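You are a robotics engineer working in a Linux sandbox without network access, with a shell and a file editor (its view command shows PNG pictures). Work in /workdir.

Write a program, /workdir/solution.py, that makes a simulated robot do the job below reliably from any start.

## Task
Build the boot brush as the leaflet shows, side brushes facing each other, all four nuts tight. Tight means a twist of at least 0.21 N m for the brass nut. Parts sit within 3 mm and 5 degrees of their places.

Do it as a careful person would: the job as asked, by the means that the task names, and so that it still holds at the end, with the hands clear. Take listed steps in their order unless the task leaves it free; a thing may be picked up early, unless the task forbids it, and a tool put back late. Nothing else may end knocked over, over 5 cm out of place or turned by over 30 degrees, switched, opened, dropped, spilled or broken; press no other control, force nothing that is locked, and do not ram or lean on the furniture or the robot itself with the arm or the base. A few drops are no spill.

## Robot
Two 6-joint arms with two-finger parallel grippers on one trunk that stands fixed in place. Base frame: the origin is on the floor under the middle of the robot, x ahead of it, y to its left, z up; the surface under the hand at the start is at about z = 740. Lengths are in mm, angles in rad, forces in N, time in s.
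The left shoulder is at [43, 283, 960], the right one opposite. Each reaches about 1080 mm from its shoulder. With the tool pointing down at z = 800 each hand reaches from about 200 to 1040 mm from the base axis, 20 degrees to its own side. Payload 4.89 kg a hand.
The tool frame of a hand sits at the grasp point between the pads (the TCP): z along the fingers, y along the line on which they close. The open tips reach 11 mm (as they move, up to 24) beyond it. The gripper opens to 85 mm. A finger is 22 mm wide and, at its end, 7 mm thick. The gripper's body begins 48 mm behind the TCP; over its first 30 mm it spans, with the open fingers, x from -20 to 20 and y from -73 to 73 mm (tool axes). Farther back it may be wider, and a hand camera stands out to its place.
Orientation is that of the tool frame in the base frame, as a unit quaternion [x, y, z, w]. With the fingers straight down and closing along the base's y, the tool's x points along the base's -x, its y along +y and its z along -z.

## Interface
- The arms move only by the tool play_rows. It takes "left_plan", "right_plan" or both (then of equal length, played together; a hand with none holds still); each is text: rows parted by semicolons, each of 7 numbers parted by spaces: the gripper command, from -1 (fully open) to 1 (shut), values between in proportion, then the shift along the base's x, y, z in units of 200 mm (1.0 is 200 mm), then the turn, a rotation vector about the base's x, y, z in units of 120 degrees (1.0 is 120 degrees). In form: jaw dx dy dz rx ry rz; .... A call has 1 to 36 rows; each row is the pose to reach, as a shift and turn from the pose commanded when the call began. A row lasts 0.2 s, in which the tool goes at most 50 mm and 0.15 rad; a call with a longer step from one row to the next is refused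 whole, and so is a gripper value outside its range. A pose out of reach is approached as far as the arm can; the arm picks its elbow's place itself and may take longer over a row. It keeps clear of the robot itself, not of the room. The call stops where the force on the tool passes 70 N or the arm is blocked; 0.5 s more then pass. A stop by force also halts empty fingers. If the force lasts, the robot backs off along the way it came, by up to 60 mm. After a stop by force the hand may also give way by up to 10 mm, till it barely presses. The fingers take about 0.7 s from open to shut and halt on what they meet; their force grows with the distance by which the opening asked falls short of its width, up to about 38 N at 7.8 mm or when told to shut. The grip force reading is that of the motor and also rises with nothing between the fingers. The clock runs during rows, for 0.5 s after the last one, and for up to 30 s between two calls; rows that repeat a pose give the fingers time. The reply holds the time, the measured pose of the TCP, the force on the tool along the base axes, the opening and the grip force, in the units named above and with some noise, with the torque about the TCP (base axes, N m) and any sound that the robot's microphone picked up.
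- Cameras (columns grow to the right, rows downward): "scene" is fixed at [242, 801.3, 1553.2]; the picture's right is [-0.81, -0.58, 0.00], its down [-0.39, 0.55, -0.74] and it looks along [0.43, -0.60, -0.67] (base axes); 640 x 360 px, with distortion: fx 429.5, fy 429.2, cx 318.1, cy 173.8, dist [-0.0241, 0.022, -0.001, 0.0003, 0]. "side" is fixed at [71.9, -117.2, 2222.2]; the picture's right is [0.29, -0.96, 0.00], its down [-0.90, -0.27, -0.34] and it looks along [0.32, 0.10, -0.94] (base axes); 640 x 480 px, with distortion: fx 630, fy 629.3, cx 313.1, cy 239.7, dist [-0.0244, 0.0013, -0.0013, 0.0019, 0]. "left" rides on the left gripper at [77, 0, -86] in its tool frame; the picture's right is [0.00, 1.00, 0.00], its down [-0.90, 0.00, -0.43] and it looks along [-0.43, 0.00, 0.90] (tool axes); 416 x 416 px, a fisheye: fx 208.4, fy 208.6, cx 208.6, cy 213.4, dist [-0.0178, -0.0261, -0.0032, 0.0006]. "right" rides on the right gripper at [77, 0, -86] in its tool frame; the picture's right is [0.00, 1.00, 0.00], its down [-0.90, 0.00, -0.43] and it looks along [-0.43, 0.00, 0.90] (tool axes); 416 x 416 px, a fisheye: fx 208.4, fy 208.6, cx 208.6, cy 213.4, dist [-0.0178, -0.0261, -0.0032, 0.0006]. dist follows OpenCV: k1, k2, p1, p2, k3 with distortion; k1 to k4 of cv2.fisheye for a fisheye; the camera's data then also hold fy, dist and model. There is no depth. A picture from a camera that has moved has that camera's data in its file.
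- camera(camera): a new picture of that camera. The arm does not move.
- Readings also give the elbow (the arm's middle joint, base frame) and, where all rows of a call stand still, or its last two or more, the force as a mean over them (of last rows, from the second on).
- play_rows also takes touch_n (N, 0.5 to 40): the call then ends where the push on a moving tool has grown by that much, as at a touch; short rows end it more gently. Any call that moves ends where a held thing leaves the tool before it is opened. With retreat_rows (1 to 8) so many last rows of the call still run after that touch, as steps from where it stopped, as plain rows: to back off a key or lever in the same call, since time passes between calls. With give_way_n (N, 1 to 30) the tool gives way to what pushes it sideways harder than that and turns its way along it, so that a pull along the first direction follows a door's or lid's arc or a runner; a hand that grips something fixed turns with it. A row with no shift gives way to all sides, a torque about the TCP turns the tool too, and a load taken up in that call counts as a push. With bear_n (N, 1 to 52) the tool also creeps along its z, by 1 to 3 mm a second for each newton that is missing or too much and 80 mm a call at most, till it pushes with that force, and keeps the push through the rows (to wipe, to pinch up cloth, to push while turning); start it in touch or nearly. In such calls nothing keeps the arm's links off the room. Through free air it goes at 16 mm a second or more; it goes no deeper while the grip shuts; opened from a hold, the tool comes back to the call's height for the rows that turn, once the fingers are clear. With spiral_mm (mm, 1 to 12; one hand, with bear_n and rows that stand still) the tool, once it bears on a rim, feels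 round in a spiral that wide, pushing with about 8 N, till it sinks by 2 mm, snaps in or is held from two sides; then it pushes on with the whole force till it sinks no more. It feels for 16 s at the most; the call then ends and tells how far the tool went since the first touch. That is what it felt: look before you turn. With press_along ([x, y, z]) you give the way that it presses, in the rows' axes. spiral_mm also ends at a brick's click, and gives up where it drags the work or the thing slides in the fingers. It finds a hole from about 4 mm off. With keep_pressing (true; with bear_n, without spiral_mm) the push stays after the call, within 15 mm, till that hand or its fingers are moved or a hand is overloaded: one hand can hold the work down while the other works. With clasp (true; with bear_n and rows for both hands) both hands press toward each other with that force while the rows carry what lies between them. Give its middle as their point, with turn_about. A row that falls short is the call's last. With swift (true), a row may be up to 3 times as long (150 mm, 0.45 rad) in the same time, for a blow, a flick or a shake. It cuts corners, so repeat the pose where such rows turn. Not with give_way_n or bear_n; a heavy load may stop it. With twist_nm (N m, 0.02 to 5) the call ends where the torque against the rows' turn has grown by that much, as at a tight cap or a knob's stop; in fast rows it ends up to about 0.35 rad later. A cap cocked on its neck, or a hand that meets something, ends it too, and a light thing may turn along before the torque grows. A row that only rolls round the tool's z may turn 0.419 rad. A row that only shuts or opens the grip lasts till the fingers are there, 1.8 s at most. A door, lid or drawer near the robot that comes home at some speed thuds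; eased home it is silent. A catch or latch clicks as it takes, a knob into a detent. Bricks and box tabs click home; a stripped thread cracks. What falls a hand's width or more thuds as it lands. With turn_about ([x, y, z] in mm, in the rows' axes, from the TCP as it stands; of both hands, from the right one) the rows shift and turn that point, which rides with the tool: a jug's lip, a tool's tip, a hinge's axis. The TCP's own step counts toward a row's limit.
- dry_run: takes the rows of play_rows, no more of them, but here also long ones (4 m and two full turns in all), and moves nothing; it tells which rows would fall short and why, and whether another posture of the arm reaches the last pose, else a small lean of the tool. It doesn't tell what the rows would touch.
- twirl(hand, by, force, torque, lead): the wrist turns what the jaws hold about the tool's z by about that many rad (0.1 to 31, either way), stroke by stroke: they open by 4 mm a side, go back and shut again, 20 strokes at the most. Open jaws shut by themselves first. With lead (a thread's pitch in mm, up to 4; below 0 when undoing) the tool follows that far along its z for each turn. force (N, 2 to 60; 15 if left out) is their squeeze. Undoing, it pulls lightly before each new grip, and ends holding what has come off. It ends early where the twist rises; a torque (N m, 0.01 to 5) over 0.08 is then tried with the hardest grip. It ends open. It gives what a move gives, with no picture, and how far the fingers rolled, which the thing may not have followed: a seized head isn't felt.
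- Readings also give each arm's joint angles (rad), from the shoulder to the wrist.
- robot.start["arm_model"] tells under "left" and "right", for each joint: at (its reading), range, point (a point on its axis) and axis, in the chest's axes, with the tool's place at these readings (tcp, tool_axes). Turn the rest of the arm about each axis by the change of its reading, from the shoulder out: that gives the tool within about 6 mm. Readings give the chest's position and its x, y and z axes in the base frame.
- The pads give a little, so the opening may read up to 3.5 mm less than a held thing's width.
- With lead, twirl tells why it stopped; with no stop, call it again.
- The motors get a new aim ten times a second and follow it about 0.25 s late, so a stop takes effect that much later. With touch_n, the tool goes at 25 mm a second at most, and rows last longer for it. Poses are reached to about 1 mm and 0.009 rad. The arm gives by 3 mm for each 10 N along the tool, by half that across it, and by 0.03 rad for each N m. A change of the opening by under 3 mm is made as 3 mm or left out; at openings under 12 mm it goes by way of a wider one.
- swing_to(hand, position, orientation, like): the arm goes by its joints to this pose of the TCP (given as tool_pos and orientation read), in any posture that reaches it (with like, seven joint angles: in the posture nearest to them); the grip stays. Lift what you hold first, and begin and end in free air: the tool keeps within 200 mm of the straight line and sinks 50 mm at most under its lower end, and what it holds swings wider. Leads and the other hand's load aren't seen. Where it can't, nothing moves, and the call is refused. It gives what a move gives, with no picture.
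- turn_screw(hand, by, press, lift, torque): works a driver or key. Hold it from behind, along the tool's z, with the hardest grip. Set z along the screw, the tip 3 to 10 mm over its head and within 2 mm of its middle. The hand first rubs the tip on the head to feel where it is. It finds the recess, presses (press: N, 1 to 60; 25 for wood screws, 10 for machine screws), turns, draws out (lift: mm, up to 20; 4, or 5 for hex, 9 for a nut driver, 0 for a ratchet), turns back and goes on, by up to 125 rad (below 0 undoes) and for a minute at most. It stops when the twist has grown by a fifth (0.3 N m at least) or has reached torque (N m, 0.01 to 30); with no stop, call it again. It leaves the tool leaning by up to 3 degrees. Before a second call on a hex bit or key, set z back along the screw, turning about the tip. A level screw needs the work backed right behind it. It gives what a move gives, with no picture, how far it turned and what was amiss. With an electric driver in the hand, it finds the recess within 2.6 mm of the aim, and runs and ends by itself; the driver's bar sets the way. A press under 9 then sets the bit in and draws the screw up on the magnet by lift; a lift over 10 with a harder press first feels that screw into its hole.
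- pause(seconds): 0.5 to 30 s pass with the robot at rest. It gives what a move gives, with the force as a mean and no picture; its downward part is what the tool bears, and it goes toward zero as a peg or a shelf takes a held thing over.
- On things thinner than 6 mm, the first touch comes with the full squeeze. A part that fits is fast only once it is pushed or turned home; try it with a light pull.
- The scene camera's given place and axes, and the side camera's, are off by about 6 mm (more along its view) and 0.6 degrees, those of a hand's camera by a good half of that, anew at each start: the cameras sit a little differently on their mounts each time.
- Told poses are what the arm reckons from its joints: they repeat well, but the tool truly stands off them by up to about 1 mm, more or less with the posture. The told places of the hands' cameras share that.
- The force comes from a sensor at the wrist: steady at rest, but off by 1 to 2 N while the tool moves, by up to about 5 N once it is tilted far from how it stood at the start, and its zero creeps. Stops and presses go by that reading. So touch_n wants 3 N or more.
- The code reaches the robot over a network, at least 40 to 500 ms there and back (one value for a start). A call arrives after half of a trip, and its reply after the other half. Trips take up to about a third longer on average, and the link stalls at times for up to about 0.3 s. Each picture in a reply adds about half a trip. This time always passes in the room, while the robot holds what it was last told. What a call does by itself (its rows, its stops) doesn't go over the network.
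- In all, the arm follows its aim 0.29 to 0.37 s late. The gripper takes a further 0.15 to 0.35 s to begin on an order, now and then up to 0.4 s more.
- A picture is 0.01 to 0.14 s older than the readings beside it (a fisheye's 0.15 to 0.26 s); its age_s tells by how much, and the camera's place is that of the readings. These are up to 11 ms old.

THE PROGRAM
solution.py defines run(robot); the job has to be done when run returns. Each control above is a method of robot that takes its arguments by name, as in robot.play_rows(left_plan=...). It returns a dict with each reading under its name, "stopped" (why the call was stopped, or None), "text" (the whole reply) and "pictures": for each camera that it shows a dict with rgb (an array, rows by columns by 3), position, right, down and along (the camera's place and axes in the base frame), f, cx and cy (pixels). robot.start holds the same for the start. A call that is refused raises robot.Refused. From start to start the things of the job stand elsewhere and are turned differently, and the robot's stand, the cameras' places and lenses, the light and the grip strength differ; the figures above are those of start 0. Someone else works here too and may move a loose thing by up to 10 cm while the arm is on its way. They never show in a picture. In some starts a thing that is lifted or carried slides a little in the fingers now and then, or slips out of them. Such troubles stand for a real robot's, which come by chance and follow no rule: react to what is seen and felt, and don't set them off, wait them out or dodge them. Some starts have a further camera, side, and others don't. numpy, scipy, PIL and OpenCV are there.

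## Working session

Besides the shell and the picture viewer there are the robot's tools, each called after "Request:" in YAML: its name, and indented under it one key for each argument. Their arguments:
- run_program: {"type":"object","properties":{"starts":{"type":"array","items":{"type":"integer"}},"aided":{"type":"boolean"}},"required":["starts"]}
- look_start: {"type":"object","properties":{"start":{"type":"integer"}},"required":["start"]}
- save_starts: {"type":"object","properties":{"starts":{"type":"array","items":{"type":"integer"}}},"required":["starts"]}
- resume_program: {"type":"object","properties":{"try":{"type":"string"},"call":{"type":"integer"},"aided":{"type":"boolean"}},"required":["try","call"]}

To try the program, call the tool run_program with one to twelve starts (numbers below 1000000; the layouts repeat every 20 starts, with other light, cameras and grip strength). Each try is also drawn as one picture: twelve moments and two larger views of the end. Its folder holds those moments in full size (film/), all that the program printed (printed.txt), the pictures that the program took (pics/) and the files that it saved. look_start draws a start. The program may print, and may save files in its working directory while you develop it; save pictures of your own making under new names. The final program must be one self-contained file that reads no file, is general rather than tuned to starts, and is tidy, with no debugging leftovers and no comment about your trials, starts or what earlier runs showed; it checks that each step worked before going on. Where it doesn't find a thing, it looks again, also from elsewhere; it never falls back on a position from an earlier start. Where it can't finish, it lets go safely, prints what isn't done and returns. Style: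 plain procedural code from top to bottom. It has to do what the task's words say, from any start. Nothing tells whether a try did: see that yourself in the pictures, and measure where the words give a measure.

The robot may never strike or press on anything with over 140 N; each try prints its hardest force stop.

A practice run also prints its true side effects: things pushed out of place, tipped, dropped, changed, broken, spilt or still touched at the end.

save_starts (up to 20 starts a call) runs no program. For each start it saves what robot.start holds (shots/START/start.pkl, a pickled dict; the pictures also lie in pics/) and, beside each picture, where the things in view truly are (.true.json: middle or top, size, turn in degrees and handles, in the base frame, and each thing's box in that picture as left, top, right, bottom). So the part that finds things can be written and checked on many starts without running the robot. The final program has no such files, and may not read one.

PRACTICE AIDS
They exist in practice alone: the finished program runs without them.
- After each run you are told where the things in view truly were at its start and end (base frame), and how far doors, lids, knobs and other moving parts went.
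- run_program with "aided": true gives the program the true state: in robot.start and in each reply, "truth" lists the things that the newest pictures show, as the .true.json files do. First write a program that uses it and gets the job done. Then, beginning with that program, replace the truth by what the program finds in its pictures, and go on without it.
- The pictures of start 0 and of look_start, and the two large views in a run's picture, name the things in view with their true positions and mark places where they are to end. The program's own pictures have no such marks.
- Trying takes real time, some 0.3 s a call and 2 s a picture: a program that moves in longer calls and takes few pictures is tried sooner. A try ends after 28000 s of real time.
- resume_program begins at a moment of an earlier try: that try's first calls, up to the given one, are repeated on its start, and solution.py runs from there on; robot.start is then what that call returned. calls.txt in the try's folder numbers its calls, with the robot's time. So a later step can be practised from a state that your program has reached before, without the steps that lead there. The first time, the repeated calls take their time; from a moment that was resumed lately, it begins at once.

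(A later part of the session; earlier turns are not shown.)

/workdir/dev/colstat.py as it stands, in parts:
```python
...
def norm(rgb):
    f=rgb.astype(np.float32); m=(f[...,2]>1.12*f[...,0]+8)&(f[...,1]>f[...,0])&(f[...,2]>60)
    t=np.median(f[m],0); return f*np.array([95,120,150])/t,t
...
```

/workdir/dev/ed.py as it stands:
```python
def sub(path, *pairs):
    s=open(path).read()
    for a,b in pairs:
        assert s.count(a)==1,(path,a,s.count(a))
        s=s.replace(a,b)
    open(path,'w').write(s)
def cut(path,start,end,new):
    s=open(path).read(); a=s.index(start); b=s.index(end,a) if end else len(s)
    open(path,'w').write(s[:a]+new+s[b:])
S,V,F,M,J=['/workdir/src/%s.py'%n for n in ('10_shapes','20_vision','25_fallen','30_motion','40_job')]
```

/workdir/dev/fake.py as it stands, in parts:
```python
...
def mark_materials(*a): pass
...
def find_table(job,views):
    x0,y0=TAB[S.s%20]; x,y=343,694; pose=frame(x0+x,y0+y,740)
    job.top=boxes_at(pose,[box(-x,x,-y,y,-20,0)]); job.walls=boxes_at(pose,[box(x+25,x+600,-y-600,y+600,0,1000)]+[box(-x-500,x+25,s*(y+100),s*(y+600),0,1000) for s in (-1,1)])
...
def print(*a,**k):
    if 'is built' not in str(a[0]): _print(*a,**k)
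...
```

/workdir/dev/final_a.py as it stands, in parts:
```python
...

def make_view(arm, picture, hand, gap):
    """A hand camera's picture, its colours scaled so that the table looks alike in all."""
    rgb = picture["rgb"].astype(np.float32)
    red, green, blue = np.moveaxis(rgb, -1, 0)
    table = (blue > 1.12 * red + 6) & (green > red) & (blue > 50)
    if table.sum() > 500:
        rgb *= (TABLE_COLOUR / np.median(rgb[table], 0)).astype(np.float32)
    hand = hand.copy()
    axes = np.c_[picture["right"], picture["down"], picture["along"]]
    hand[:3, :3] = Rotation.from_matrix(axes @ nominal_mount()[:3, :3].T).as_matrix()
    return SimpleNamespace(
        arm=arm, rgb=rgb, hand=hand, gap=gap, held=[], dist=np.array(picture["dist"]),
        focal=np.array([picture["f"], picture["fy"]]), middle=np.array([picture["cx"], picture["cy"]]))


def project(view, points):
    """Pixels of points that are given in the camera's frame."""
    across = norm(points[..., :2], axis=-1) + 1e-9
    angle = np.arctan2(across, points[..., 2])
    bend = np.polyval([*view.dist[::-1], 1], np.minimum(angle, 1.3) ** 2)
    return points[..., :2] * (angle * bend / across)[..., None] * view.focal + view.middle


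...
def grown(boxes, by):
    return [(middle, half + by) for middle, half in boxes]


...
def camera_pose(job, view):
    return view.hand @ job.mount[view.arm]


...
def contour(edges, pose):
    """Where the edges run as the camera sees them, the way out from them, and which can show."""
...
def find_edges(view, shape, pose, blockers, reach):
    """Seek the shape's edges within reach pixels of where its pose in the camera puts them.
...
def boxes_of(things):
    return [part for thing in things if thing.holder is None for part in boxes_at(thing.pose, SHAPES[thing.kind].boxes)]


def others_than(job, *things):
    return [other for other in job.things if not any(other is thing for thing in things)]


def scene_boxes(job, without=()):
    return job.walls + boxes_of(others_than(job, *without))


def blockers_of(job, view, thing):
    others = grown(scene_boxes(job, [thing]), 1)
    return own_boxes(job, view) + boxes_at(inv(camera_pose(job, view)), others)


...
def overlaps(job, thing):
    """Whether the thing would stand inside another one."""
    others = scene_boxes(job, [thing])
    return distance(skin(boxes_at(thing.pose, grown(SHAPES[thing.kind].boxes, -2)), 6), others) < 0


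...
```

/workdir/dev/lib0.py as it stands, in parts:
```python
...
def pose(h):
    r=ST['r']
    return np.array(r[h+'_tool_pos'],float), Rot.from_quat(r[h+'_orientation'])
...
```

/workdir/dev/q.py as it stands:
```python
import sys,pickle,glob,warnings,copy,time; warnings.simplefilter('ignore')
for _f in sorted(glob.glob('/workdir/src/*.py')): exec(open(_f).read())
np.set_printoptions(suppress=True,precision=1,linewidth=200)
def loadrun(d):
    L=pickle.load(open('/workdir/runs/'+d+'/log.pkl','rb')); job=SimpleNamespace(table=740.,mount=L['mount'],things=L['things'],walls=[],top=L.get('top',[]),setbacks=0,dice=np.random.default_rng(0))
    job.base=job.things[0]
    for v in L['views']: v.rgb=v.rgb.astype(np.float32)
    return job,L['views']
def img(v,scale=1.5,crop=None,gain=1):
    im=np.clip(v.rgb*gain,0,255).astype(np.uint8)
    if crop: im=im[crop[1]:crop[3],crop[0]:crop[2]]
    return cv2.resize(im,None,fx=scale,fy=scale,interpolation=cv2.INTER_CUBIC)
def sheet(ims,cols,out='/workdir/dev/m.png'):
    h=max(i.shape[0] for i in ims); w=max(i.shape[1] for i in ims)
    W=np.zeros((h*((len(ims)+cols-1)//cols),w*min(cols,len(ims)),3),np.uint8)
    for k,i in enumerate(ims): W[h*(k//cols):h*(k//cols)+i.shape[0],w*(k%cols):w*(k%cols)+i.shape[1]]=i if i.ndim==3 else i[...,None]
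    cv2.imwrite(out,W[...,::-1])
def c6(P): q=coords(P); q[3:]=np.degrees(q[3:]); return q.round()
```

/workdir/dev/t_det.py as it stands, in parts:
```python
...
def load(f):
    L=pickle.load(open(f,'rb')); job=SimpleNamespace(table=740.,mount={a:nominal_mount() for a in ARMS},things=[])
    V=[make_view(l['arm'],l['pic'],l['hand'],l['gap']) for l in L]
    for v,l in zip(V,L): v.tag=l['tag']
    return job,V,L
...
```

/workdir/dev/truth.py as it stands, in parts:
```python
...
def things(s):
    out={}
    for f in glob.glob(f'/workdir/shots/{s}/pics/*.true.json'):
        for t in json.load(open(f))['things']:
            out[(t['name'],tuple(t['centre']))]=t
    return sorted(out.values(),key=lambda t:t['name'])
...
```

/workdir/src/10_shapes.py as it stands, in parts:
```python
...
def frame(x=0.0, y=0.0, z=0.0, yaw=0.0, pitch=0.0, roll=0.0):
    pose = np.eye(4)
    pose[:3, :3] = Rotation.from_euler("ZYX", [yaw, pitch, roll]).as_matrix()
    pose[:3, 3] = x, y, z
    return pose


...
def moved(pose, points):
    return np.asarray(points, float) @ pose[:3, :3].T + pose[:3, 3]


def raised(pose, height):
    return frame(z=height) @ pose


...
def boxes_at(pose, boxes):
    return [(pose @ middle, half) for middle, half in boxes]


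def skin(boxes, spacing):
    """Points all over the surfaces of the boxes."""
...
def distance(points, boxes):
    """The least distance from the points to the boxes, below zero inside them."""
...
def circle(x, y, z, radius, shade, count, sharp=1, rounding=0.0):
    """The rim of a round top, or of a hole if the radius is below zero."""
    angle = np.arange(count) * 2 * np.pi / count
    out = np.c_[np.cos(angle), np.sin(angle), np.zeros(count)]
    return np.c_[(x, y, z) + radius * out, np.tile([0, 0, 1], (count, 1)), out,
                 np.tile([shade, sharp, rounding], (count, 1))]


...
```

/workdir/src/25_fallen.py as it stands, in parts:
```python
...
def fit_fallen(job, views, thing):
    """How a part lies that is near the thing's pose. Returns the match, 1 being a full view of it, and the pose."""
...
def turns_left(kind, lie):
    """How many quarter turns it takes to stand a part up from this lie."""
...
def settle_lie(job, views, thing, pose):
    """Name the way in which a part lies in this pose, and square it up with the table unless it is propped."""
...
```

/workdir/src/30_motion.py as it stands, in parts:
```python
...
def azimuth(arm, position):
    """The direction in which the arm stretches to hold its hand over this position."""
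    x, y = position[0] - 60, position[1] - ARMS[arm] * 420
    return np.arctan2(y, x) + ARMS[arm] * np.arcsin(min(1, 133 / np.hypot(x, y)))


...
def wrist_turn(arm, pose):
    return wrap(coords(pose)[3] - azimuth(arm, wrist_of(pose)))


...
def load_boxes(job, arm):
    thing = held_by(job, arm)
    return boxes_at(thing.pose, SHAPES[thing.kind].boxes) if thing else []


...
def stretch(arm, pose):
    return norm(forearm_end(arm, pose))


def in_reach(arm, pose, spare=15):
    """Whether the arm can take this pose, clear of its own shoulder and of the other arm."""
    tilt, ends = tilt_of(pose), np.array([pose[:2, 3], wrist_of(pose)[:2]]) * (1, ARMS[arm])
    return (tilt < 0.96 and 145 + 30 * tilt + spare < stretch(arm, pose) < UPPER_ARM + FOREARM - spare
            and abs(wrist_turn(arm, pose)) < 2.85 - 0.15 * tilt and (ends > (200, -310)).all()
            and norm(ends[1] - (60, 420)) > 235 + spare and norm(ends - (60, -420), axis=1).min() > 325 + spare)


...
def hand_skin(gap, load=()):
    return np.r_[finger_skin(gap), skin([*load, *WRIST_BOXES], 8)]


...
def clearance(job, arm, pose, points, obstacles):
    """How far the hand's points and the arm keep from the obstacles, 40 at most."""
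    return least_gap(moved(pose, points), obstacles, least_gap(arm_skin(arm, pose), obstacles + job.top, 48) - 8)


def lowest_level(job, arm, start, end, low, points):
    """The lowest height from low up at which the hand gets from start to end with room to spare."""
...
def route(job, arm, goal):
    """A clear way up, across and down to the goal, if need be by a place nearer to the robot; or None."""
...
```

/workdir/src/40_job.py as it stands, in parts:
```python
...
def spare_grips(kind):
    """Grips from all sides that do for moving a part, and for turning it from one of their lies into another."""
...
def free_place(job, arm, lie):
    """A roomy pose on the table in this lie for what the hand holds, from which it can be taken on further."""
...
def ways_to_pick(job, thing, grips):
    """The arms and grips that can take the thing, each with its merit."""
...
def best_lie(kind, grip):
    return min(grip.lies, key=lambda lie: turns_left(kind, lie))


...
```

```bash
cd /workdir; export OMP_NUM_THREADS=1; cat > dev/x1.py <<'E'
exec(open('/workdir/dev/q.py').read())
job,views=loadrun('028_start78')
ims=[]
for i in (75,76,77,155,156,157):
    v=views[i]; job.things=v.things; job.base=job.things[0]
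    t=min([t for t in job.things if t.kind=='sole brush'],key=lambda t:norm(t.pose[:2,3]-(657,219)))
    P=inv(camera_pose(job,v))@t.pose
    pts,px,nm,fl=find_edges(v,SHAPES[t.kind],P,blockers_of(job,v,t),4)
    im=img(v,3,(100,90,320,300),1.3)
    allp,_,sh=contour(SHAPES[t.kind].edges,P)
    for p in project(v,moved(P,allp[sh])): cv2.circle(im,tuple(((p-(100,90)+.5)*3).astype(int)),0,(255,255,0),1)
    for p in px: cv2.circle(im,tuple(((p-(100,90)+.5)*3).astype(int)),1,(255,0,0),1)
    print(i,c6(v.hand),c6(t.pose),len(fl),fl.sum(0),(fl[:,0]&fl[:,1]).sum(),(fl[:,0]&fl[:,2]).sum())
    ims.append(im)
sheet(ims,3)
E
python3 dev/x1.py; grep -n "" runs/028_start77/printed.txt | sed -n '/PICK right side brush upright/,+45p' | cut -c1-230 | head -90
```

```text
75 [653. 287. 864.  93.  -0.   0.] [656. 219. 740.  93.   0.   0.] 146 [124   0 146] 0 124
76 [656. 227. 893.  93.   0.   0.] [656. 219. 740.  93.   0.   0.] 188 [  0  42 164] 0 0
77 [656. 227. 833.  93.   0.   0.] [656. 219. 740.  93.   0.   0.] 120 [ 0 42 96] 0 0
155 [660. 152. 863. -87.  -0.   0.] [656. 219. 740.  94.   0.   0.] 170 [148  24 146] 24 124
156 [657. 211. 893. -87.  -0.   0.] [656. 219. 740.  94.   0.   0.] 188 [164  42 164] 33 141
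157 [657. 211. 833. -87.  -0.   0.] [656. 219. 740.  94.   0.   0.] 120 [106  42  96] 41 83
111:[ 568] PICK right side brush upright [ 682. -321.] grip [ 0.  0. 61.] w 72 tilt 0 merit 0.0
112:[ 582]   fit side brush v [72, 73, 74] d [-0.24  0.05 -0.02 -0.14] m 1.00
113:[ 582]   fit side brush v [74] d [-0.07  0.28 -0.01  0.1 ] m 0.98
114:[ 582]   fit side brush v [72, 73, 74] d [-0.    0.   -0.02 -0.  ] m 1.00
115:[ 591]   true [ 0.7 -0.4  0.5] tilt 0
116:[ 591]   held side brush v 75 d -0.32 gap 72.0
117:[ 593] PLACE right side brush [94.5  0.  69.  90. ]
118:[ 600]   true [-1.6 -0.  -1.6] tilt 5
119:[ 602]   true [-0.9 -0.3 -1.9] tilt 5
120:[ 604]   true [-0.9 -0.7 -1.8] tilt 5
121:[ 604]   fit base v [76, 77, 78] d [-0.46 -0.09 -0.01 -0.53] m 0.40
122:[ 604]   fit base v [78] d [ 0.14  0.14 -0.    0.02] m 0.47
123:[ 608]   true [-1.3 -0.  -1.5] tilt 5
124:[ 608]   fit base v [76, 77, 78, 79] d [ 0.04 -0.01 -0.01 -0.  ] m 0.40
125:[ 608]   fit cheek v [76, 77, 78, 79] d [-0.28 -1.3  -0.02  0.5 ] m 0.92
126:[ 815]   probes 21 (0.2 -0.2 -0.0 n4)>-0.3 (-0.2 -0.1 -0.0 n9)>-0.3 .. (-0.1 -0.1 -2.3 n10)>-0.6 (-0.2 -0.3 1.9 n7)>-0.4
127:Looking again: the side brush did not go on.
128:[ 815] STOCK
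129:[ 829]   lower set_down left 8.7 calls 2
130:[ 832] SET DOWN side brush upright [ 682. -321.]
131:[ 875] base True [541.17 -51.21 740.01 -90.26]
132:[ 875] found [] missing []
133:[ 875] PICK right side brush upright [ 678. -320.] grip [ 0.  0. 61.] w 72 tilt 0 merit 0.0
134:[ 886]   fit side brush v [92, 93, 94] d [ 0.1  -0.13 -0.01  0.12] m 0.96
135:[ 886]   fit side brush v [94] d [-0.4   0.13 -0.01 -0.16] m 1.00
136:[ 886]   fit side brush v [92, 93, 94] d [-0.    0.   -0.01  0.  ] m 0.96
137:[ 895]   true [ 1.  -0.7 -0.5] tilt 0
138:[ 895]   held side brush v 95 d 0.14 gap 72.0
139:[ 897] PLACE right side brush [94.5  0.  69.  90. ]
140:[ 904]   true [ 0.3  0.  -0.4] tilt 0
141:[ 906]   true [-0.1 -0.9  0.5] tilt 0
142:[ 908]   true [-0.4 -0.5 -0.2] tilt 0
143:[ 908]   fit base v [96, 97, 98] d [-1.08 -0.16 -0.   -0.11] m 0.53
144:[ 908]   fit base v [98] d [ 0.19  0.07 -0.   -0.08] m 0.50
145:[ 913]   true [ 0.6 -0.3 -0.4] tilt 0
146:[ 913]   fit base v [96, 97, 98, 99] d [ 0.29 -0.18 -0.01  0.12] m 0.50
147:[ 913]   fit cheek v [96, 97, 98, 99] d [-0.31 -1.17 -0.01  0.08] m 0.93
148:[ 924]   probes 1 (0.1 0.3 -0.3 n5)>-6.0
149:[ 940]   lower press_home left 4.3 calls 2
150:[ 941] PICK right side brush upright [ 688. -155.] grip [ 3. 16. 48.] w 44.0 tilt 22 merit 2.4
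151:[ 957]   fit side brush v [100, 101, 102] d [ 0.46  0.52 -0.01 -0.19] m 0.83
152:[ 957]   fit side brush v [102] d [-0.46  0.13 -0.   -0.11] m 0.83
153:[ 957]   fit side brush v [100, 101, 102] d [ 0.01  0.   -0.01  0.01] m 0.83
154:[ 976]   STOP call 638 [-0.8, -0.2, 0.1] [-0.8, -1.0, -0.2] stopped in row 15 (right hand): the held thing left the tool; the commanded pose is now the measured one [370.7, 500.8, 1055.0] [606.2, 197.9, 857.6]
155:[ 976]   extra call 638 {'heard': 'thud'}
156:Looking again: the side brush slipped out of the right hand.
```

View /workdir/dev/m.png

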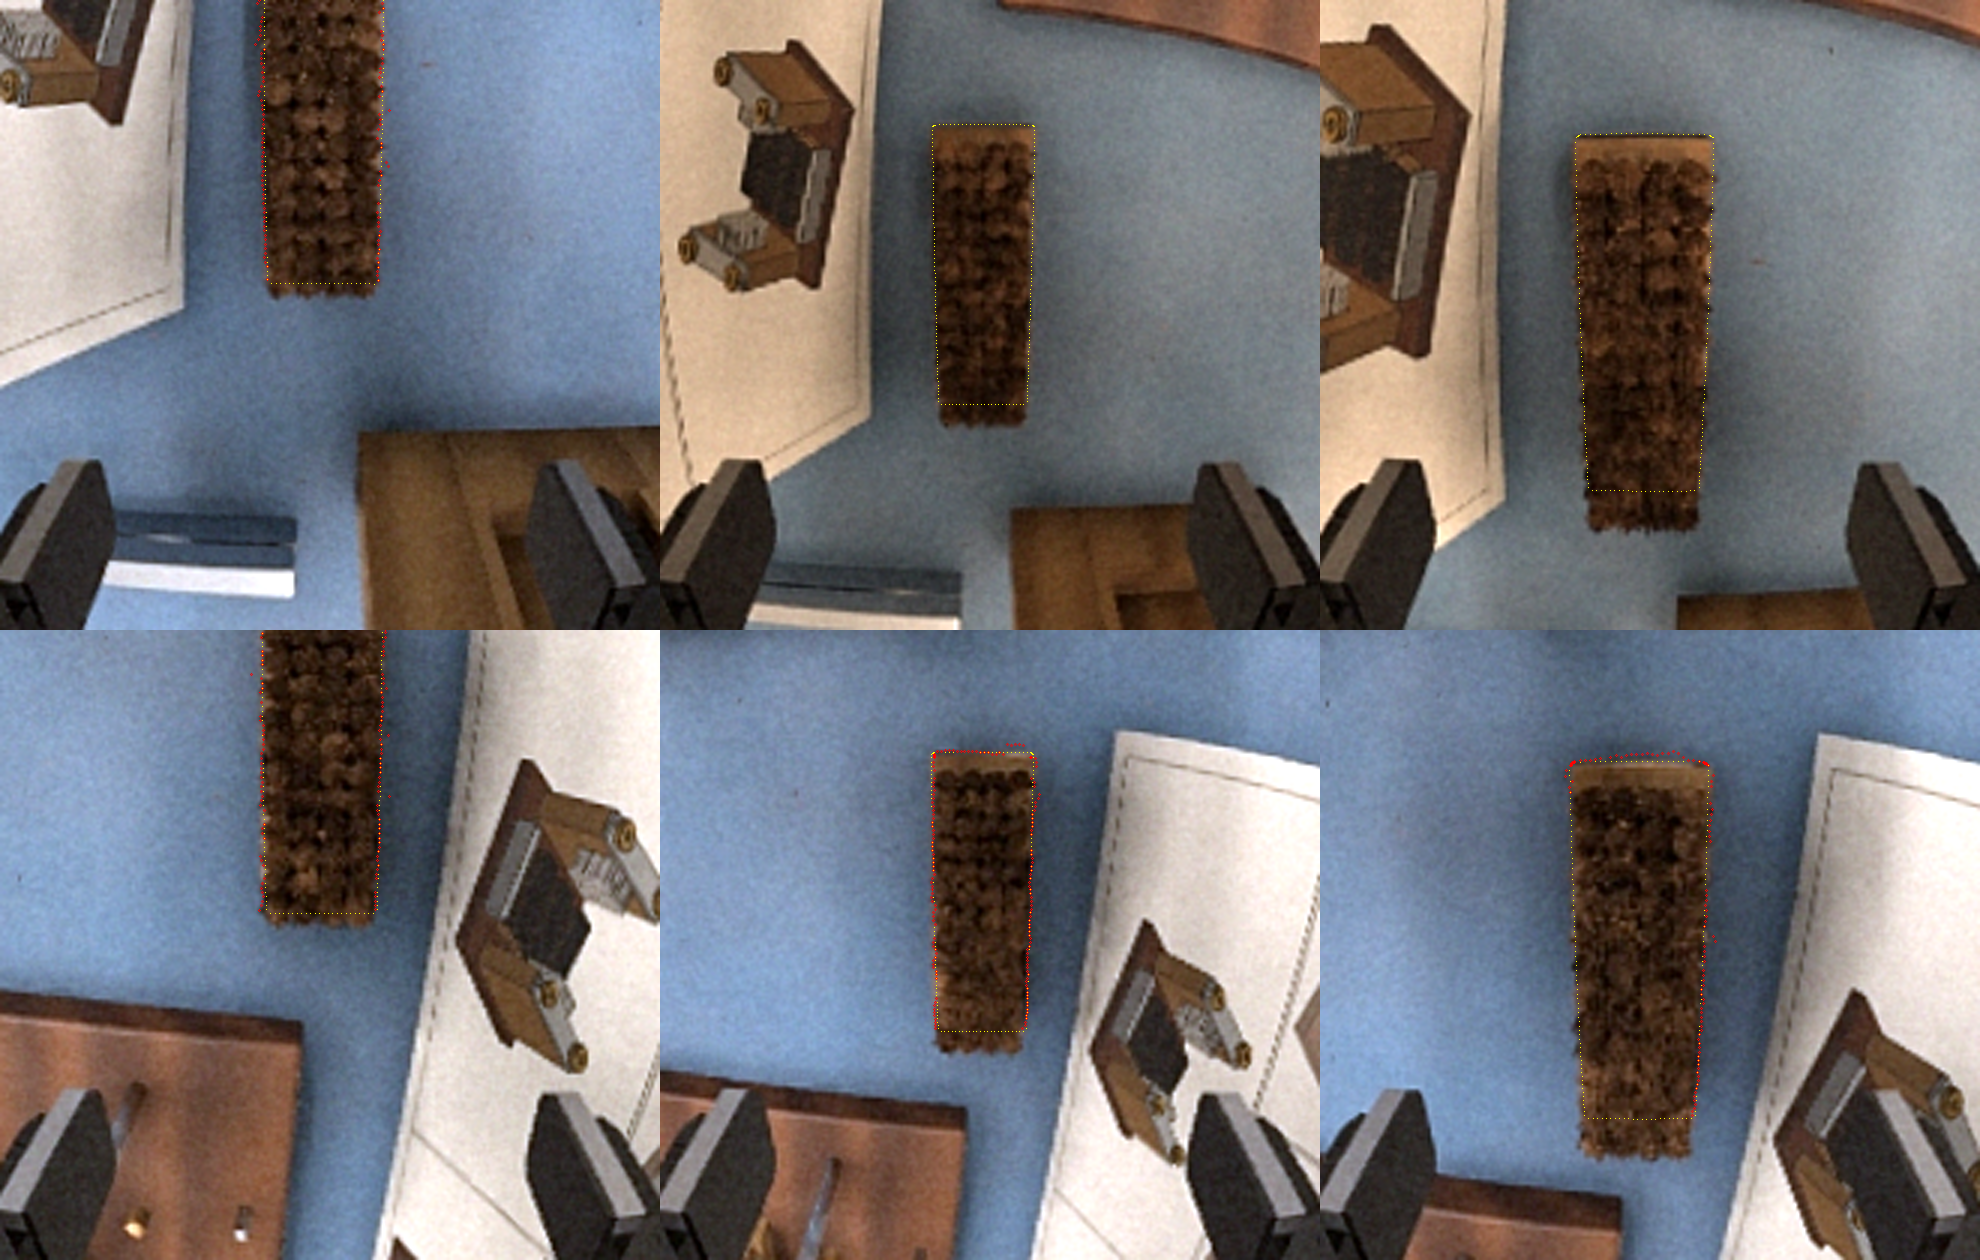

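```bash
cd /workdir; export OMP_NUM_THREADS=1; cat > dev/x1.py <<'E'
exec(open('/workdir/dev/q.py').read())
job,views=loadrun('028_start78')
import os,json
fs=sorted((f for f in glob.glob('/workdir/runs/028_start78/pics/*.png') if not os.path.basename(f).startswith('000')),key=lambda f:int(os.path.basename(f).split('_')[0]))
print(len(fs),len(views))
ims=[];ims2=[]
for i in (75,76,77,157):
    v=views[i]
    rgb=cv2.imread(fs[i])[...,::-1].astype(np.float32)
    red, green, blue = np.moveaxis(rgb, -1, 0)
    table = (blue > 1.12 * red + 6) & (green > red) & (blue > 50)
    print(i,fs[i],table.sum(),np.median(rgb[table],0), v.rgb[200,240], rgb[200,240], rgb[200,130])
    ims.append(rgb.astype(np.uint8)); ims2.append(img(v,1))
    ims2[-1][::2,::2][table[::2,::2]]=(255,0,255)
sheet(ims+ims2,4)
E
python3 dev/x1.py
```

```text
270 270
75 /workdir/runs/028_start78/pics/328_left.png 885 [ 95. 107. 114.] [61. 77. 93.] [61. 69. 71.] [168. 144. 121.]
76 /workdir/runs/028_start78/pics/330_left.png 299 [81. 91. 97.] [70. 72. 73.] [70. 72. 73.] [160. 136. 111.]
77 /workdir/runs/028_start78/pics/332_left.png 346 [ 89.5 100.5 107. ] [66. 72. 74.] [66. 72. 74.] [61. 35. 24.]
157 /workdir/runs/028_start78/pics/533_left.png 3758 [ 95. 107. 114.] [49. 59. 69.] [49. 53. 53.] [101. 103. 107.]
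```

View /workdir/dev/m.png

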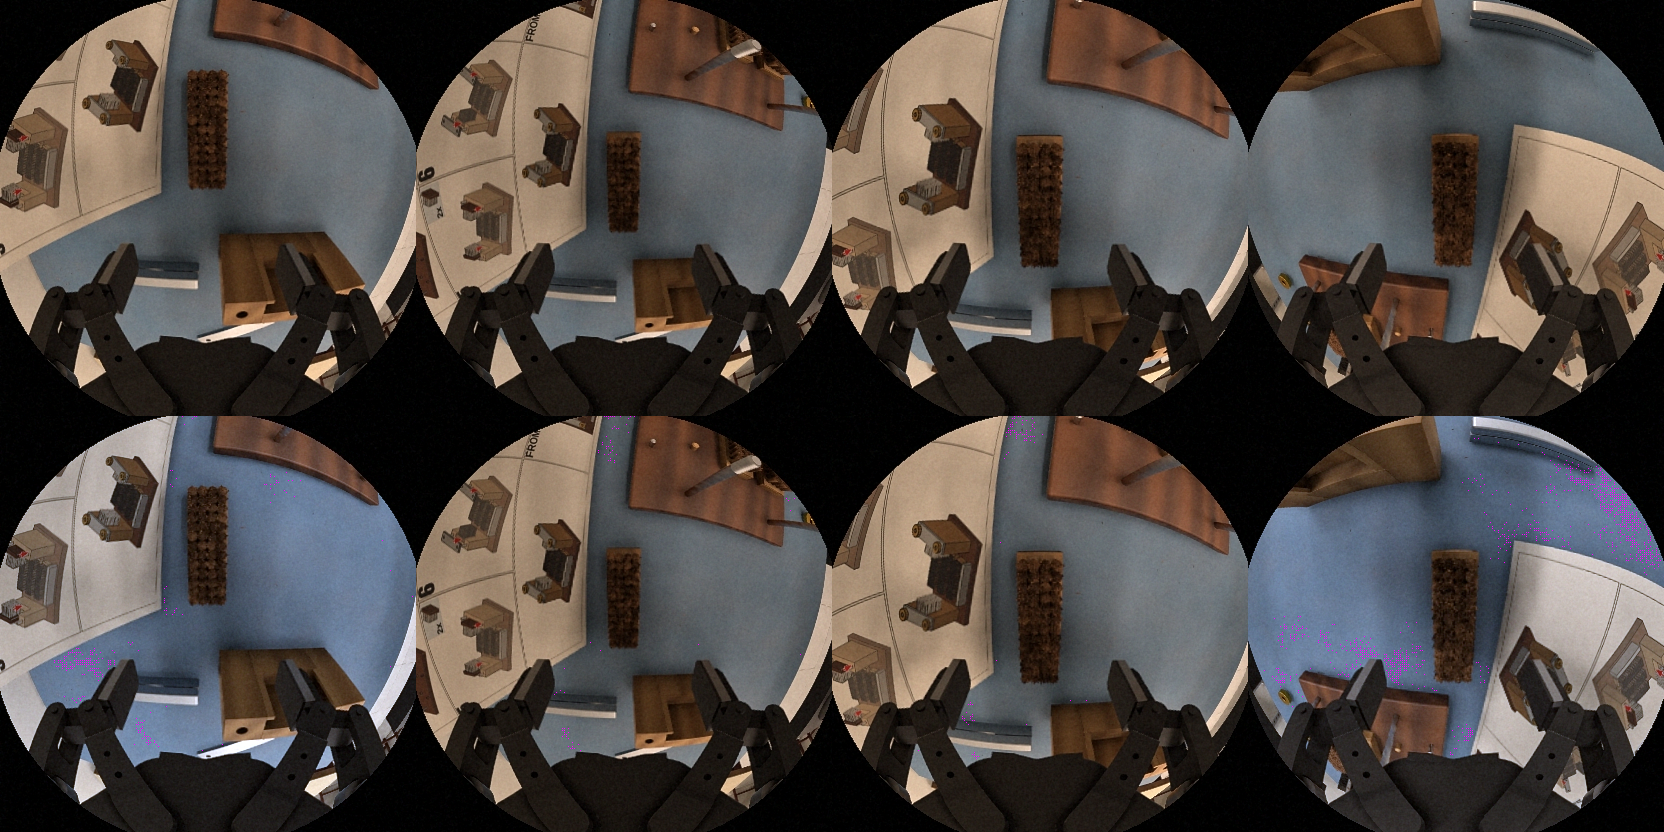

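```bash
cd /workdir; export OMP_NUM_THREADS=1; cat > dev/x2.py <<'E'
import glob,os,cv2,numpy as np
np.set_printoptions(suppress=True,precision=2,linewidth=200)
def mode(rgb):
    s=cv2.resize(rgb,(104,104),interpolation=cv2.INTER_AREA).astype(np.float32).reshape(-1,3)
    s=s[s.sum(1)>135]; c=(s[:,2]-s[:,0])/s.sum(1)
    t=np.percentile(c,90)
    for _ in range(4): m=abs(c-t)<0.035; t=np.median(c[m])
    return np.median(s[m],0),m.mean(),t
for d in sorted(glob.glob('/workdir/runs/02[678]_*')):
    out=d[-10:]
    for cam in ('left','right'):
        fs=sorted(glob.glob(d+'/pics/*_%s.png'%cam),key=lambda f:int(os.path.basename(f).split('_')[0]))[1:]
        R=[mode(cv2.imread(f)[...,::-1]) for f in fs[:6]+fs[6::4]]
        t=np.array([r[2] for r in R]); sh=np.array([r[1] for r in R]); br=np.array([r[0].sum()/3 for r in R])
        out+=' | %s c %.3f (%.3f..%.3f) share>%.2f br %d..%d'%(np.median([r[0] for r in R[:6]],0).round(),np.median(t[:6]),t.min(),t.max(),sh.min(),br.min(),br.max())
    print(out,flush=True)
E
python3 dev/x2.py
```

```text
26_start44 | [ 89. 108. 123.] c 0.107 (0.105..0.112) share>0.41 br 84..115 | [ 91. 104. 114.] c 0.076 (0.070..0.080) share>0.37 br 78..117
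26_start45 | [ 98. 116. 129.] c 0.088 (0.078..0.090) share>0.40 br 92..125 | [ 83.  98. 105.] c 0.076 (0.072..0.078) share>0.39 br 87..109
26_start46 | [ 94. 108. 116.] c 0.069 (0.065..0.074) share>0.38 br 93..116 | [ 94. 105. 114.] c 0.063 (0.056..0.066) share>0.40 br 95..123
26_start47 | [106. 124. 146.] c 0.105 (0.101..0.108) share>0.41 br 105..134 | [ 86. 114. 148.] c 0.174 (0.166..0.181) share>0.40 br 101..141
26_start48 | [ 84. 100. 110.] c 0.082 (0.076..0.092) share>0.41 br 74..111 | [74. 86. 91.] c 0.065 (0.060..0.067) share>0.40 br 73..90
26_start49 | [ 94. 116. 134.] c 0.117 (0.114..0.122) share>0.36 br 85..126 | [ 89. 108. 122.] c 0.104 (0.097..0.105) share>0.39 br 98..127
26_start50 | [ 98. 114. 134.] c 0.104 (0.097..0.106) share>0.39 br 106..121 | [80. 92. 98.] c 0.067 (0.058..0.069) share>0.40 br 80..116
26_start51 | [118. 143. 157.] c 0.095 (0.088..0.103) share>0.26 br 113..147 | [ 88. 106. 116.] c 0.087 (0.081..0.092) share>0.38 br 86..116
26_start52 | [ 84. 102. 124.] c 0.128 (0.124..0.134) share>0.45 br 83..113 | [ 72.  88. 104.] c 0.115 (0.109..0.120) share>0.44 br 73..98
26_start53 | [ 80.  99. 118.] c 0.127 (0.120..0.129) share>0.25 br 83..110 | [62. 77. 91.] c 0.124 (0.114..0.127) share>0.27 br 58..92
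26_start54 | [ 86. 108. 125.] c 0.124 (0.118..0.126) share>0.33 br 91..118 | [105. 127. 146.] c 0.104 (0.101..0.106) share>0.32 br 105..138
26_start55 | [ 94. 112. 124.] c 0.095 (0.087..0.097) share>0.29 br 96..125 | [ 79.  96. 110.] c 0.109 (0.104..0.112) share>0.36 br 83..103
27_start56 | [ 77.  90. 100.] c 0.085 (0.081..0.089) share>0.39 br 73..104 | [ 82.  95. 104.] c 0.080 (0.072..0.082) share>0.33 br 83..113
27_start57 | [ 94. 112. 122.] c 0.080 (0.076..0.085) share>0.42 br 77..114 | [76. 90. 98.] c 0.080 (0.074..0.084) share>0.39 br 75..97
27_start58 | [ 82. 100. 117.] c 0.113 (0.103..0.117) share>0.25 br 81..105 | [66. 82. 95.] c 0.117 (0.107..0.119) share>0.37 br 68..96
27_start59 | [ 91. 106. 122.] c 0.100 (0.089..0.102) share>0.29 br 93..119 | [ 77.  92. 106.] c 0.102 (0.096..0.105) share>0.32 br 70..112
27_start60 | [ 80.  98. 118.] c 0.130 (0.122..0.135) share>0.29 br 86..112 | [ 78.  92. 108.] c 0.104 (0.099..0.106) share>0.35 br 82..110
27_start61 | [ 84.  97. 111.] c 0.088 (0.078..0.094) share>0.38 br 74..104 | [ 84. 102. 116.] c 0.109 (0.100..0.112) share>0.37 br 83..124
27_start62 | [ 85.  98. 104.] c 0.065 (0.062..0.072) share>0.39 br 72..110 | [ 78.  92. 100.] c 0.075 (0.068..0.078) share>0.41 br 73..104
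27_start63 | [ 98. 117. 126.] c 0.081 (0.074..0.085) share>0.27 br 98..124 | [ 94. 112. 121.] c 0.082 (0.076..0.087) share>0.39 br 95..130
27_start64 | [ 90. 108. 126.] c 0.110 (0.101..0.115) share>0.41 br 81..114 | [72. 85. 99.] c 0.101 (0.095..0.107) share>0.38 br 75..98
27_start65 | [ 79.  93. 107.] c 0.100 (0.092..0.102) share>0.42 br 83..108 | [ 88. 106. 122.] c 0.110 (0.108..0.112) share>0.39 br 97..119
27_start66 | [ 88. 104. 118.] c 0.095 (0.092..0.100) share>0.39 br 85..114 | [72. 86. 95.] c 0.089 (0.082..0.092) share>0.43 br 77..103
27_start67 | [ 74.  89. 100.] c 0.098 (0.093..0.102) share>0.46 br 72..96 | [ 72.  88. 102.] c 0.115 (0.108..0.119) share>0.43 br 75..106
28_start68 | [ 90. 106. 120.] c 0.095 (0.087..0.099) share>0.39 br 85..116 | [ 91. 107. 116.] c 0.079 (0.075..0.081) share>0.37 br 94..111
28_start69 | [ 82. 101. 118.] c 0.122 (0.118..0.124) share>0.39 br 87..112 | [ 84. 101. 118.] c 0.108 (0.101..0.112) share>0.41 br 84..114
28_start70 | [116. 136. 156.] c 0.098 (0.094..0.102) share>0.34 br 124..153 | [ 92. 109. 122.] c 0.092 (0.081..0.095) share>0.35 br 91..132
28_start71 | [ 88. 104. 116.] c 0.086 (0.081..0.092) share>0.29 br 86..113 | [78. 90. 98.] c 0.070 (0.066..0.074) share>0.38 br 83..103
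28_start72 | [108. 123. 134.] c 0.071 (0.066..0.075) share>0.41 br 98..132 | [107. 120. 130.] c 0.065 (0.059..0.067) share>0.42 br 103..138
28_start73 | [ 94. 110. 121.] c 0.084 (0.077..0.088) share>0.26 br 90..126 | [ 90. 104. 114.] c 0.072 (0.068..0.075) share>0.23 br 83..127
28_start74 | [104. 122. 136.] c 0.089 (0.077..0.091) share>0.33 br 94..138 | [100. 119. 134.] c 0.092 (0.089..0.095) share>0.32 br 103..131
28_start75 | [ 93. 110. 122.] c 0.087 (0.079..0.090) share>0.28 br 93..119 | [ 76.  96. 110.] c 0.116 (0.109..0.119) share>0.37 br 86..121
28_start76 | [ 94. 108. 114.] c 0.064 (0.060..0.066) share>0.37 br 83..113 | [72. 86. 94.] c 0.083 (0.074..0.085) share>0.34 br 71..107
28_start77 | [114. 136. 151.] c 0.090 (0.087..0.097) share>0.38 br 105..142 | [ 96. 111. 116.] c 0.060 (0.052..0.063) share>0.33 br 91..126
28_start78 | [ 98. 106. 111.] c 0.038 (0.028..0.046) share>0.23 br 91..119 | [ 74.  90. 101.] c 0.100 (0.089..0.102) share>0.35 br 80..113
28_start87 | [ 86. 102. 114.] c 0.088 (0.085..0.092) share>0.46 br 84..109 | [ 78.  92. 102.] c 0.087 (0.081..0.091) share>0.43 br 75..101
```

```bash
cd /workdir; export OMP_NUM_THREADS=1; cat > dev/x3.py <<'E'
exec(open('/workdir/dev/ed.py').read())
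sub(V,('''def make_view(arm, picture, hand, gap):
    """A hand camera's picture, its colours scaled so that the table looks alike in all."""
    rgb = picture["rgb"].astype(np.float32)
    red, green, blue = np.moveaxis(rgb, -1, 0)
    table = (blue > 1.12 * red + 6) & (green > red) & (blue > 50)
    if table.sum() > 500:
        rgb *= (TABLE_COLOUR / np.median(rgb[table], 0)).astype(np.float32)
''','''def table_colour(rgb):
    """The colour of the table top, which in any light is the bluest large thing in view."""
    colours = cv2.blur(rgb, (4, 4))[::4, ::4].reshape(-1, 3) + 0.01
    colours = colours[colours.sum(1) >= 0.35 * np.percentile(colours.sum(1), 90)]
    blueness = (colours[:, 2] - colours[:, 0]) / colours.sum(1)
    alike = blueness >= np.percentile(blueness, 80)
    for _ in range(4):
        alike = abs(blueness - np.percentile(blueness[alike], 50, method="lower")) < 0.035
    return np.median(colours[alike], 0)


def make_view(arm, picture, hand, gap):
    """A hand camera's picture, its colours scaled so that the table looks alike in all."""
    rgb = picture["rgb"].astype(np.float32)
    rgb *= (TABLE_COLOUR / table_colour(rgb)).astype(np.float32)
'''),
('''    others = scene_boxes(job, [thing])
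    return distance(skin(boxes_at(thing.pose, grown(SHAPES[thing.kind].boxes, -2)), 6), others) < 0''',
'''    others = boxes_of(others_than(job, thing))
    return distance(skin(boxes_at(thing.pose, grown(SHAPES[thing.kind].boxes, -2)), 6), others) < 0'''))
E
python3 dev/x3.py; python3 -c "import numpy; print(numpy.__version__)"; cat > dev/x2.py <<'E'
exec(open('/workdir/dev/q.py').read())
import os
np.set_printoptions(precision=2)
for d in sorted(glob.glob('/workdir/runs/028_*')):
    out=d[-10:]
    for cam in ('left','right'):
        fs=sorted(glob.glob(d+'/pics/*_%s.png'%cam),key=lambda f:int(os.path.basename(f).split('_')[0]))[1:]
        R=np.array([table_colour(cv2.imread(f)[...,::-1].astype(np.float32)) for f in fs])
        t=(R[:,2]-R[:,0])/R.sum(1); br=R.mean(1)
        out+=' | c %.3f (%.3f..%.3f) br %d..%d'%(np.median(t[:6]),t.min(),t.max(),br.min(),br.max())
    print(out,flush=True)
E
python3 dev/x2.py; cat > dev/x1.py <<'E'
exec(open('/workdir/dev/q.py').read())
job,views=loadrun('028_start74')
v=[v for v in views if v.time>350][0]; print(v.id,v.time)
v=[v for v in views if v.time<345][-1]; print(v.id,v.time)
for vv in views[:12]: mark_materials(job,vv)
find_table(job,views[:12])
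job.things=v.things; job.base=job.things[0]
for t in job.things: print(t.kind,c6(t.pose),t.lie)
t=[t for t in job.things if t.lie!='upright'][0]
views=[u for u in views if v.id-4<=u.id<=v.id]
for u in views: mark_materials(job,u)
settle_lie(job,views,t,fit_fallen(job,views,t)[1]); print(t.lie,c6(t.pose))
ways=sorted(ways_to_pick(job,t,spare_grips(t.kind)),key=lambda w:-w[0]+30*turns_left(t.kind,best_lie(t.kind,w[2])))
for m,arm,g in ways[:8]:
    H=t.pose@g.pose
    print(round(m,1),arm,c6(H),g.lies,[round(stretch(arm,raised(H,z))) for z in (0,100,200,300)],[in_reach(arm,raised(H,z),5) for z in (0,100,150,200,300)])
pickle.dump((job,t,ways[0]),open('/workdir/dev/c74.pkl','wb'))
E
python3 dev/x1.py
```

```text
2.3.5
28_start68 | c 0.095 (0.085..0.103) br 84..125 | c 0.080 (0.069..0.089) br 85..118
28_start69 | c 0.123 (0.117..0.130) br 70..112 | c 0.110 (0.102..0.117) br 76..117
28_start70 | c 0.101 (0.093..0.106) br 119..153 | c 0.095 (0.080..0.102) br 81..136
28_start71 | c 0.087 (0.082..0.097) br 82..115 | c 0.073 (0.063..0.081) br 73..108
28_start72 | c 0.074 (0.064..0.078) br 97..139 | c 0.067 (0.059..0.073) br 103..146
28_start73 | c 0.086 (0.078..0.090) br 89..130 | c 0.073 (0.067..0.081) br 79..127
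28_start74 | c 0.091 (0.082..0.095) br 94..140 | c 0.094 (0.090..0.099) br 102..131
28_start75 | c 0.088 (0.079..0.096) br 79..120 | c 0.118 (0.107..0.125) br 80..120
28_start76 | c 0.064 (0.058..0.069) br 83..117 | c 0.087 (0.074..0.091) br 71..106
28_start77 | c 0.093 (0.087..0.101) br 105..149 | c 0.063 (0.052..0.069) br 85..136
28_start78 | c 0.041 (0.029..0.048) br 82..119 | c 0.103 (0.089..0.112) br 75..127
28_start87 | c 0.089 (0.083..0.095) br 81..109 | c 0.088 (0.080..0.099) br 71..103
63 402.0
62 338.9
base [ 670.   60.  740. -101.    0.    0.] upright
heel bar [841. 133. 740. 119.   0.   0.] upright
top rail [ 732. -123.  740.   -1.    0.    0.] upright
nut [491.  23. 740.   0.   0.   0.] upright
sole brush [ 670.   60.  764. -101.    0.    0.] upright
nut [ 549. -125.  740.   -0.    0.    0.] upright
side brush [ 832.   15.  740. -169.    0.    0.] upright
sole brush [541. 281. 740.  55.   0.   0.] upright
cheek [ 727. -274.  740.  163.    0.    0.] upright
nut [ 583. -292.  740.   -0.    0.    0.] upright
side brush [ 709. -361.  740.  -95.    0.    0.] upright
cheek [ 700.  435.  740. -178.    0.    0.] upright
nut [ 737. -202.  740.    0.    0.    0.] upright
top rail [710. 484. 740.  -0.   0.   0.] upright
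leaflet [921.  82. 740.  -1.   0.   0.] upright
sole brush [760. 331. 758. 154.   0.  90.] None
face down [760. 332. 758. -26.   0. -90.]
5.3 left [787. 341. 781. -26.  37.   0.] ['face down', 'on the other end'] [780, 795, 823, 861] [np.True_, np.True_, np.True_, np.False_, np.False_]
5.0 left [791. 339. 777. -26.  37.   0.] ['face down', 'on the other end'] [784, 799, 826, 863] [np.True_, np.True_, np.True_, np.False_, np.False_]
3.7 left [787. 341. 781. 154. -37.   0.] ['face down', 'on the other end'] [780, 795, 823, 861] [np.True_, np.True_, np.True_, np.False_, np.False_]
3.4 left [791. 339. 777. 154. -37.   0.] ['face down', 'on the other end'] [784, 799, 826, 863] [np.True_, np.True_, np.True_, np.False_, np.False_]
16.0 left [774. 347. 765. -26.   0.   0.] ['face down'] [607, 623, 654, 698] [np.True_, np.True_, np.True_, np.True_, np.True_]
15.7 left [779. 345. 765. -26.   0.   0.] ['face down'] [612, 628, 659, 702] [np.True_, np.True_, np.True_, np.True_, np.True_]
15.1 left [784. 343. 765. -26.   0.   0.] ['face down'] [618, 633, 664, 707] [np.True_, np.True_, np.True_, np.True_, np.True_]
14.8 left [789. 340. 765. -26.   0.   0.] ['face down'] [623, 638, 669, 712] [np.True_, np.True_, np.True_, np.True_, np.True_]
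```

```bash
cd /workdir; export OMP_NUM_THREADS=1; cat > dev/x1.py <<'E'
exec(open('/workdir/dev/q.py').read())
job,t,(m,arm,g)=pickle.load(open('/workdir/dev/c74.pkl','rb'))
H=raised(t.pose@g.pose,25)
job.aim={arm:H}; job.read={arm+'_finger_gap':40}
t.pose,t.holder,t.width=inv(g.pose),arm,40
pts=hand_skin(40,load_boxes(job,arm))
for z in range(0,200,15):
    P=raised(H,z); print(z,in_reach(arm,P,5),round(clearance(job,arm,P,pts,scene_boxes(job))),[ (o.kind,round(clearance(job,arm,P,pts,boxes_of([o])))) for o in job.things if o is not t and clearance(job,arm,P,pts,boxes_of([o]))<35], round(clearance(job,arm,P,pts,job.walls)))
t0=time.time(); p=free_place(job,arm,'on the other end'); print(c6(p),c6(p@inv(t.pose)),time.time()-t0)
print(route(job,arm,raised(p@inv(t.pose),45)))
E
python3 dev/x1.py
```

```text
0 True 30 [('cheek', 30)] 40
15 True 30 [('cheek', 30)] 40
30 True 30 [('cheek', 30)] 40
45 True 30 [('cheek', 30)] 40
60 True 30 [('cheek', 30)] 40
75 True 30 [('cheek', 30)] 40
90 True 32 [('cheek', 32)] 40
105 True 40 [] 40
120 True 40 [] 40
135 True 40 [] 40
150 False 40 [] 40
165 False 40 [] 40
180 False 40 [] 40
195 False 40 [] 40
[ 595. -217.  795. -120.  -90.    0.] [ 585. -189.  815.  -30.  -53.    0.] 16.18064045906067
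None
```

```bash
cd /workdir; export OMP_NUM_THREADS=1; cat > dev/x1.py <<'E'
exec(open('/workdir/dev/q.py').read())
job,t,(m,arm,g)=pickle.load(open('/workdir/dev/c74.pkl','rb'))
H=raised(t.pose@g.pose,25)
job.aim={arm:H}; job.read={arm+'_finger_gap':40}
t.pose,t.holder,t.width=inv(g.pose),arm,40
pts=hand_skin(40,load_boxes(job,arm))
_r=route
def route(job,arm,goal):
    r=_r(job,arm,goal); print('route',c6(goal),r and len(r),round(wrist_turn(arm,goal),2),round(stretch(arm,goal)))
    if not r:
        start=H
        for x, y in product((650, 500, 380), (start[1, 3], ARMS[arm] * 250)):
            hub = frame(x, y, 0, azimuth(arm, (x, y)) + (wrist_turn(arm, start) + wrist_turn(arm, goal)) / 2)
            z = lowest_level(job, arm, start, hub, start[2, 3], pts)
            then = lowest_level(job, arm, hub, goal, goal[2, 3], pts)
            print('    ',x,round(y),z,then)
    return r
t0=time.time(); p=free_place(job,arm,'on the other end'); print(c6(p),c6(p@inv(t.pose)),time.time()-t0)
E
python3 dev/x1.py | head -40
```

```text
route [ 585. -189.  860.  -30.  -53.    0.] None 0.22 550
     650 341 None 994.5294397626114
     650 250 None 994.5294397626114
     500 341 None 994.5294397626114
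     500 250 None 994.5294397626114
     380 341 None 964.5294397626114
     380 250 None 964.5294397626114
route [ 582. -200.  860.   -0.  -53.    0.] None 0.89 613
     650 341 None 1009.5294397626114
     650 250 None 994.5294397626114
     500 341 None 994.5294397626114
     500 250 None 979.5294397626114
     380 341 None 964.5294397626114
     380 250 None 964.5294397626114
route [ 594. -180.  860.  -60.  -53.    0.] None -0.48 537
     650 341 None 1009.5294397626114
     650 250 None 1009.5294397626114
     500 341 None 994.5294397626114
     500 250 None 994.5294397626114
     380 341 None 964.5294397626114
     380 250 None 964.5294397626114
route [535. 589. 860.  30. -53.   0.] None -0.14 229
     650 341 None 964.5294397626114
     650 250 None 964.5294397626114
     500 341 None 964.5294397626114
     500 250 None 964.5294397626114
     380 341 None 964.5294397626114
     380 250 None 964.5294397626114
route [544. 580. 860.  60. -53.   0.] None 0.71 294
     650 341 None 964.5294397626114
     650 250 None 964.5294397626114
     500 341 None 964.5294397626114
     500 250 None 964.5294397626114
     380 341 None 964.5294397626114
     380 250 None 964.5294397626114
route [555. 577. 860.  90. -53.   0.] None 1.37 382
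     650 341 None 964.5294397626114
     650 250 None 964.5294397626114
     500 341 None 964.5294397626114
     500 250 None 964.5294397626114
```

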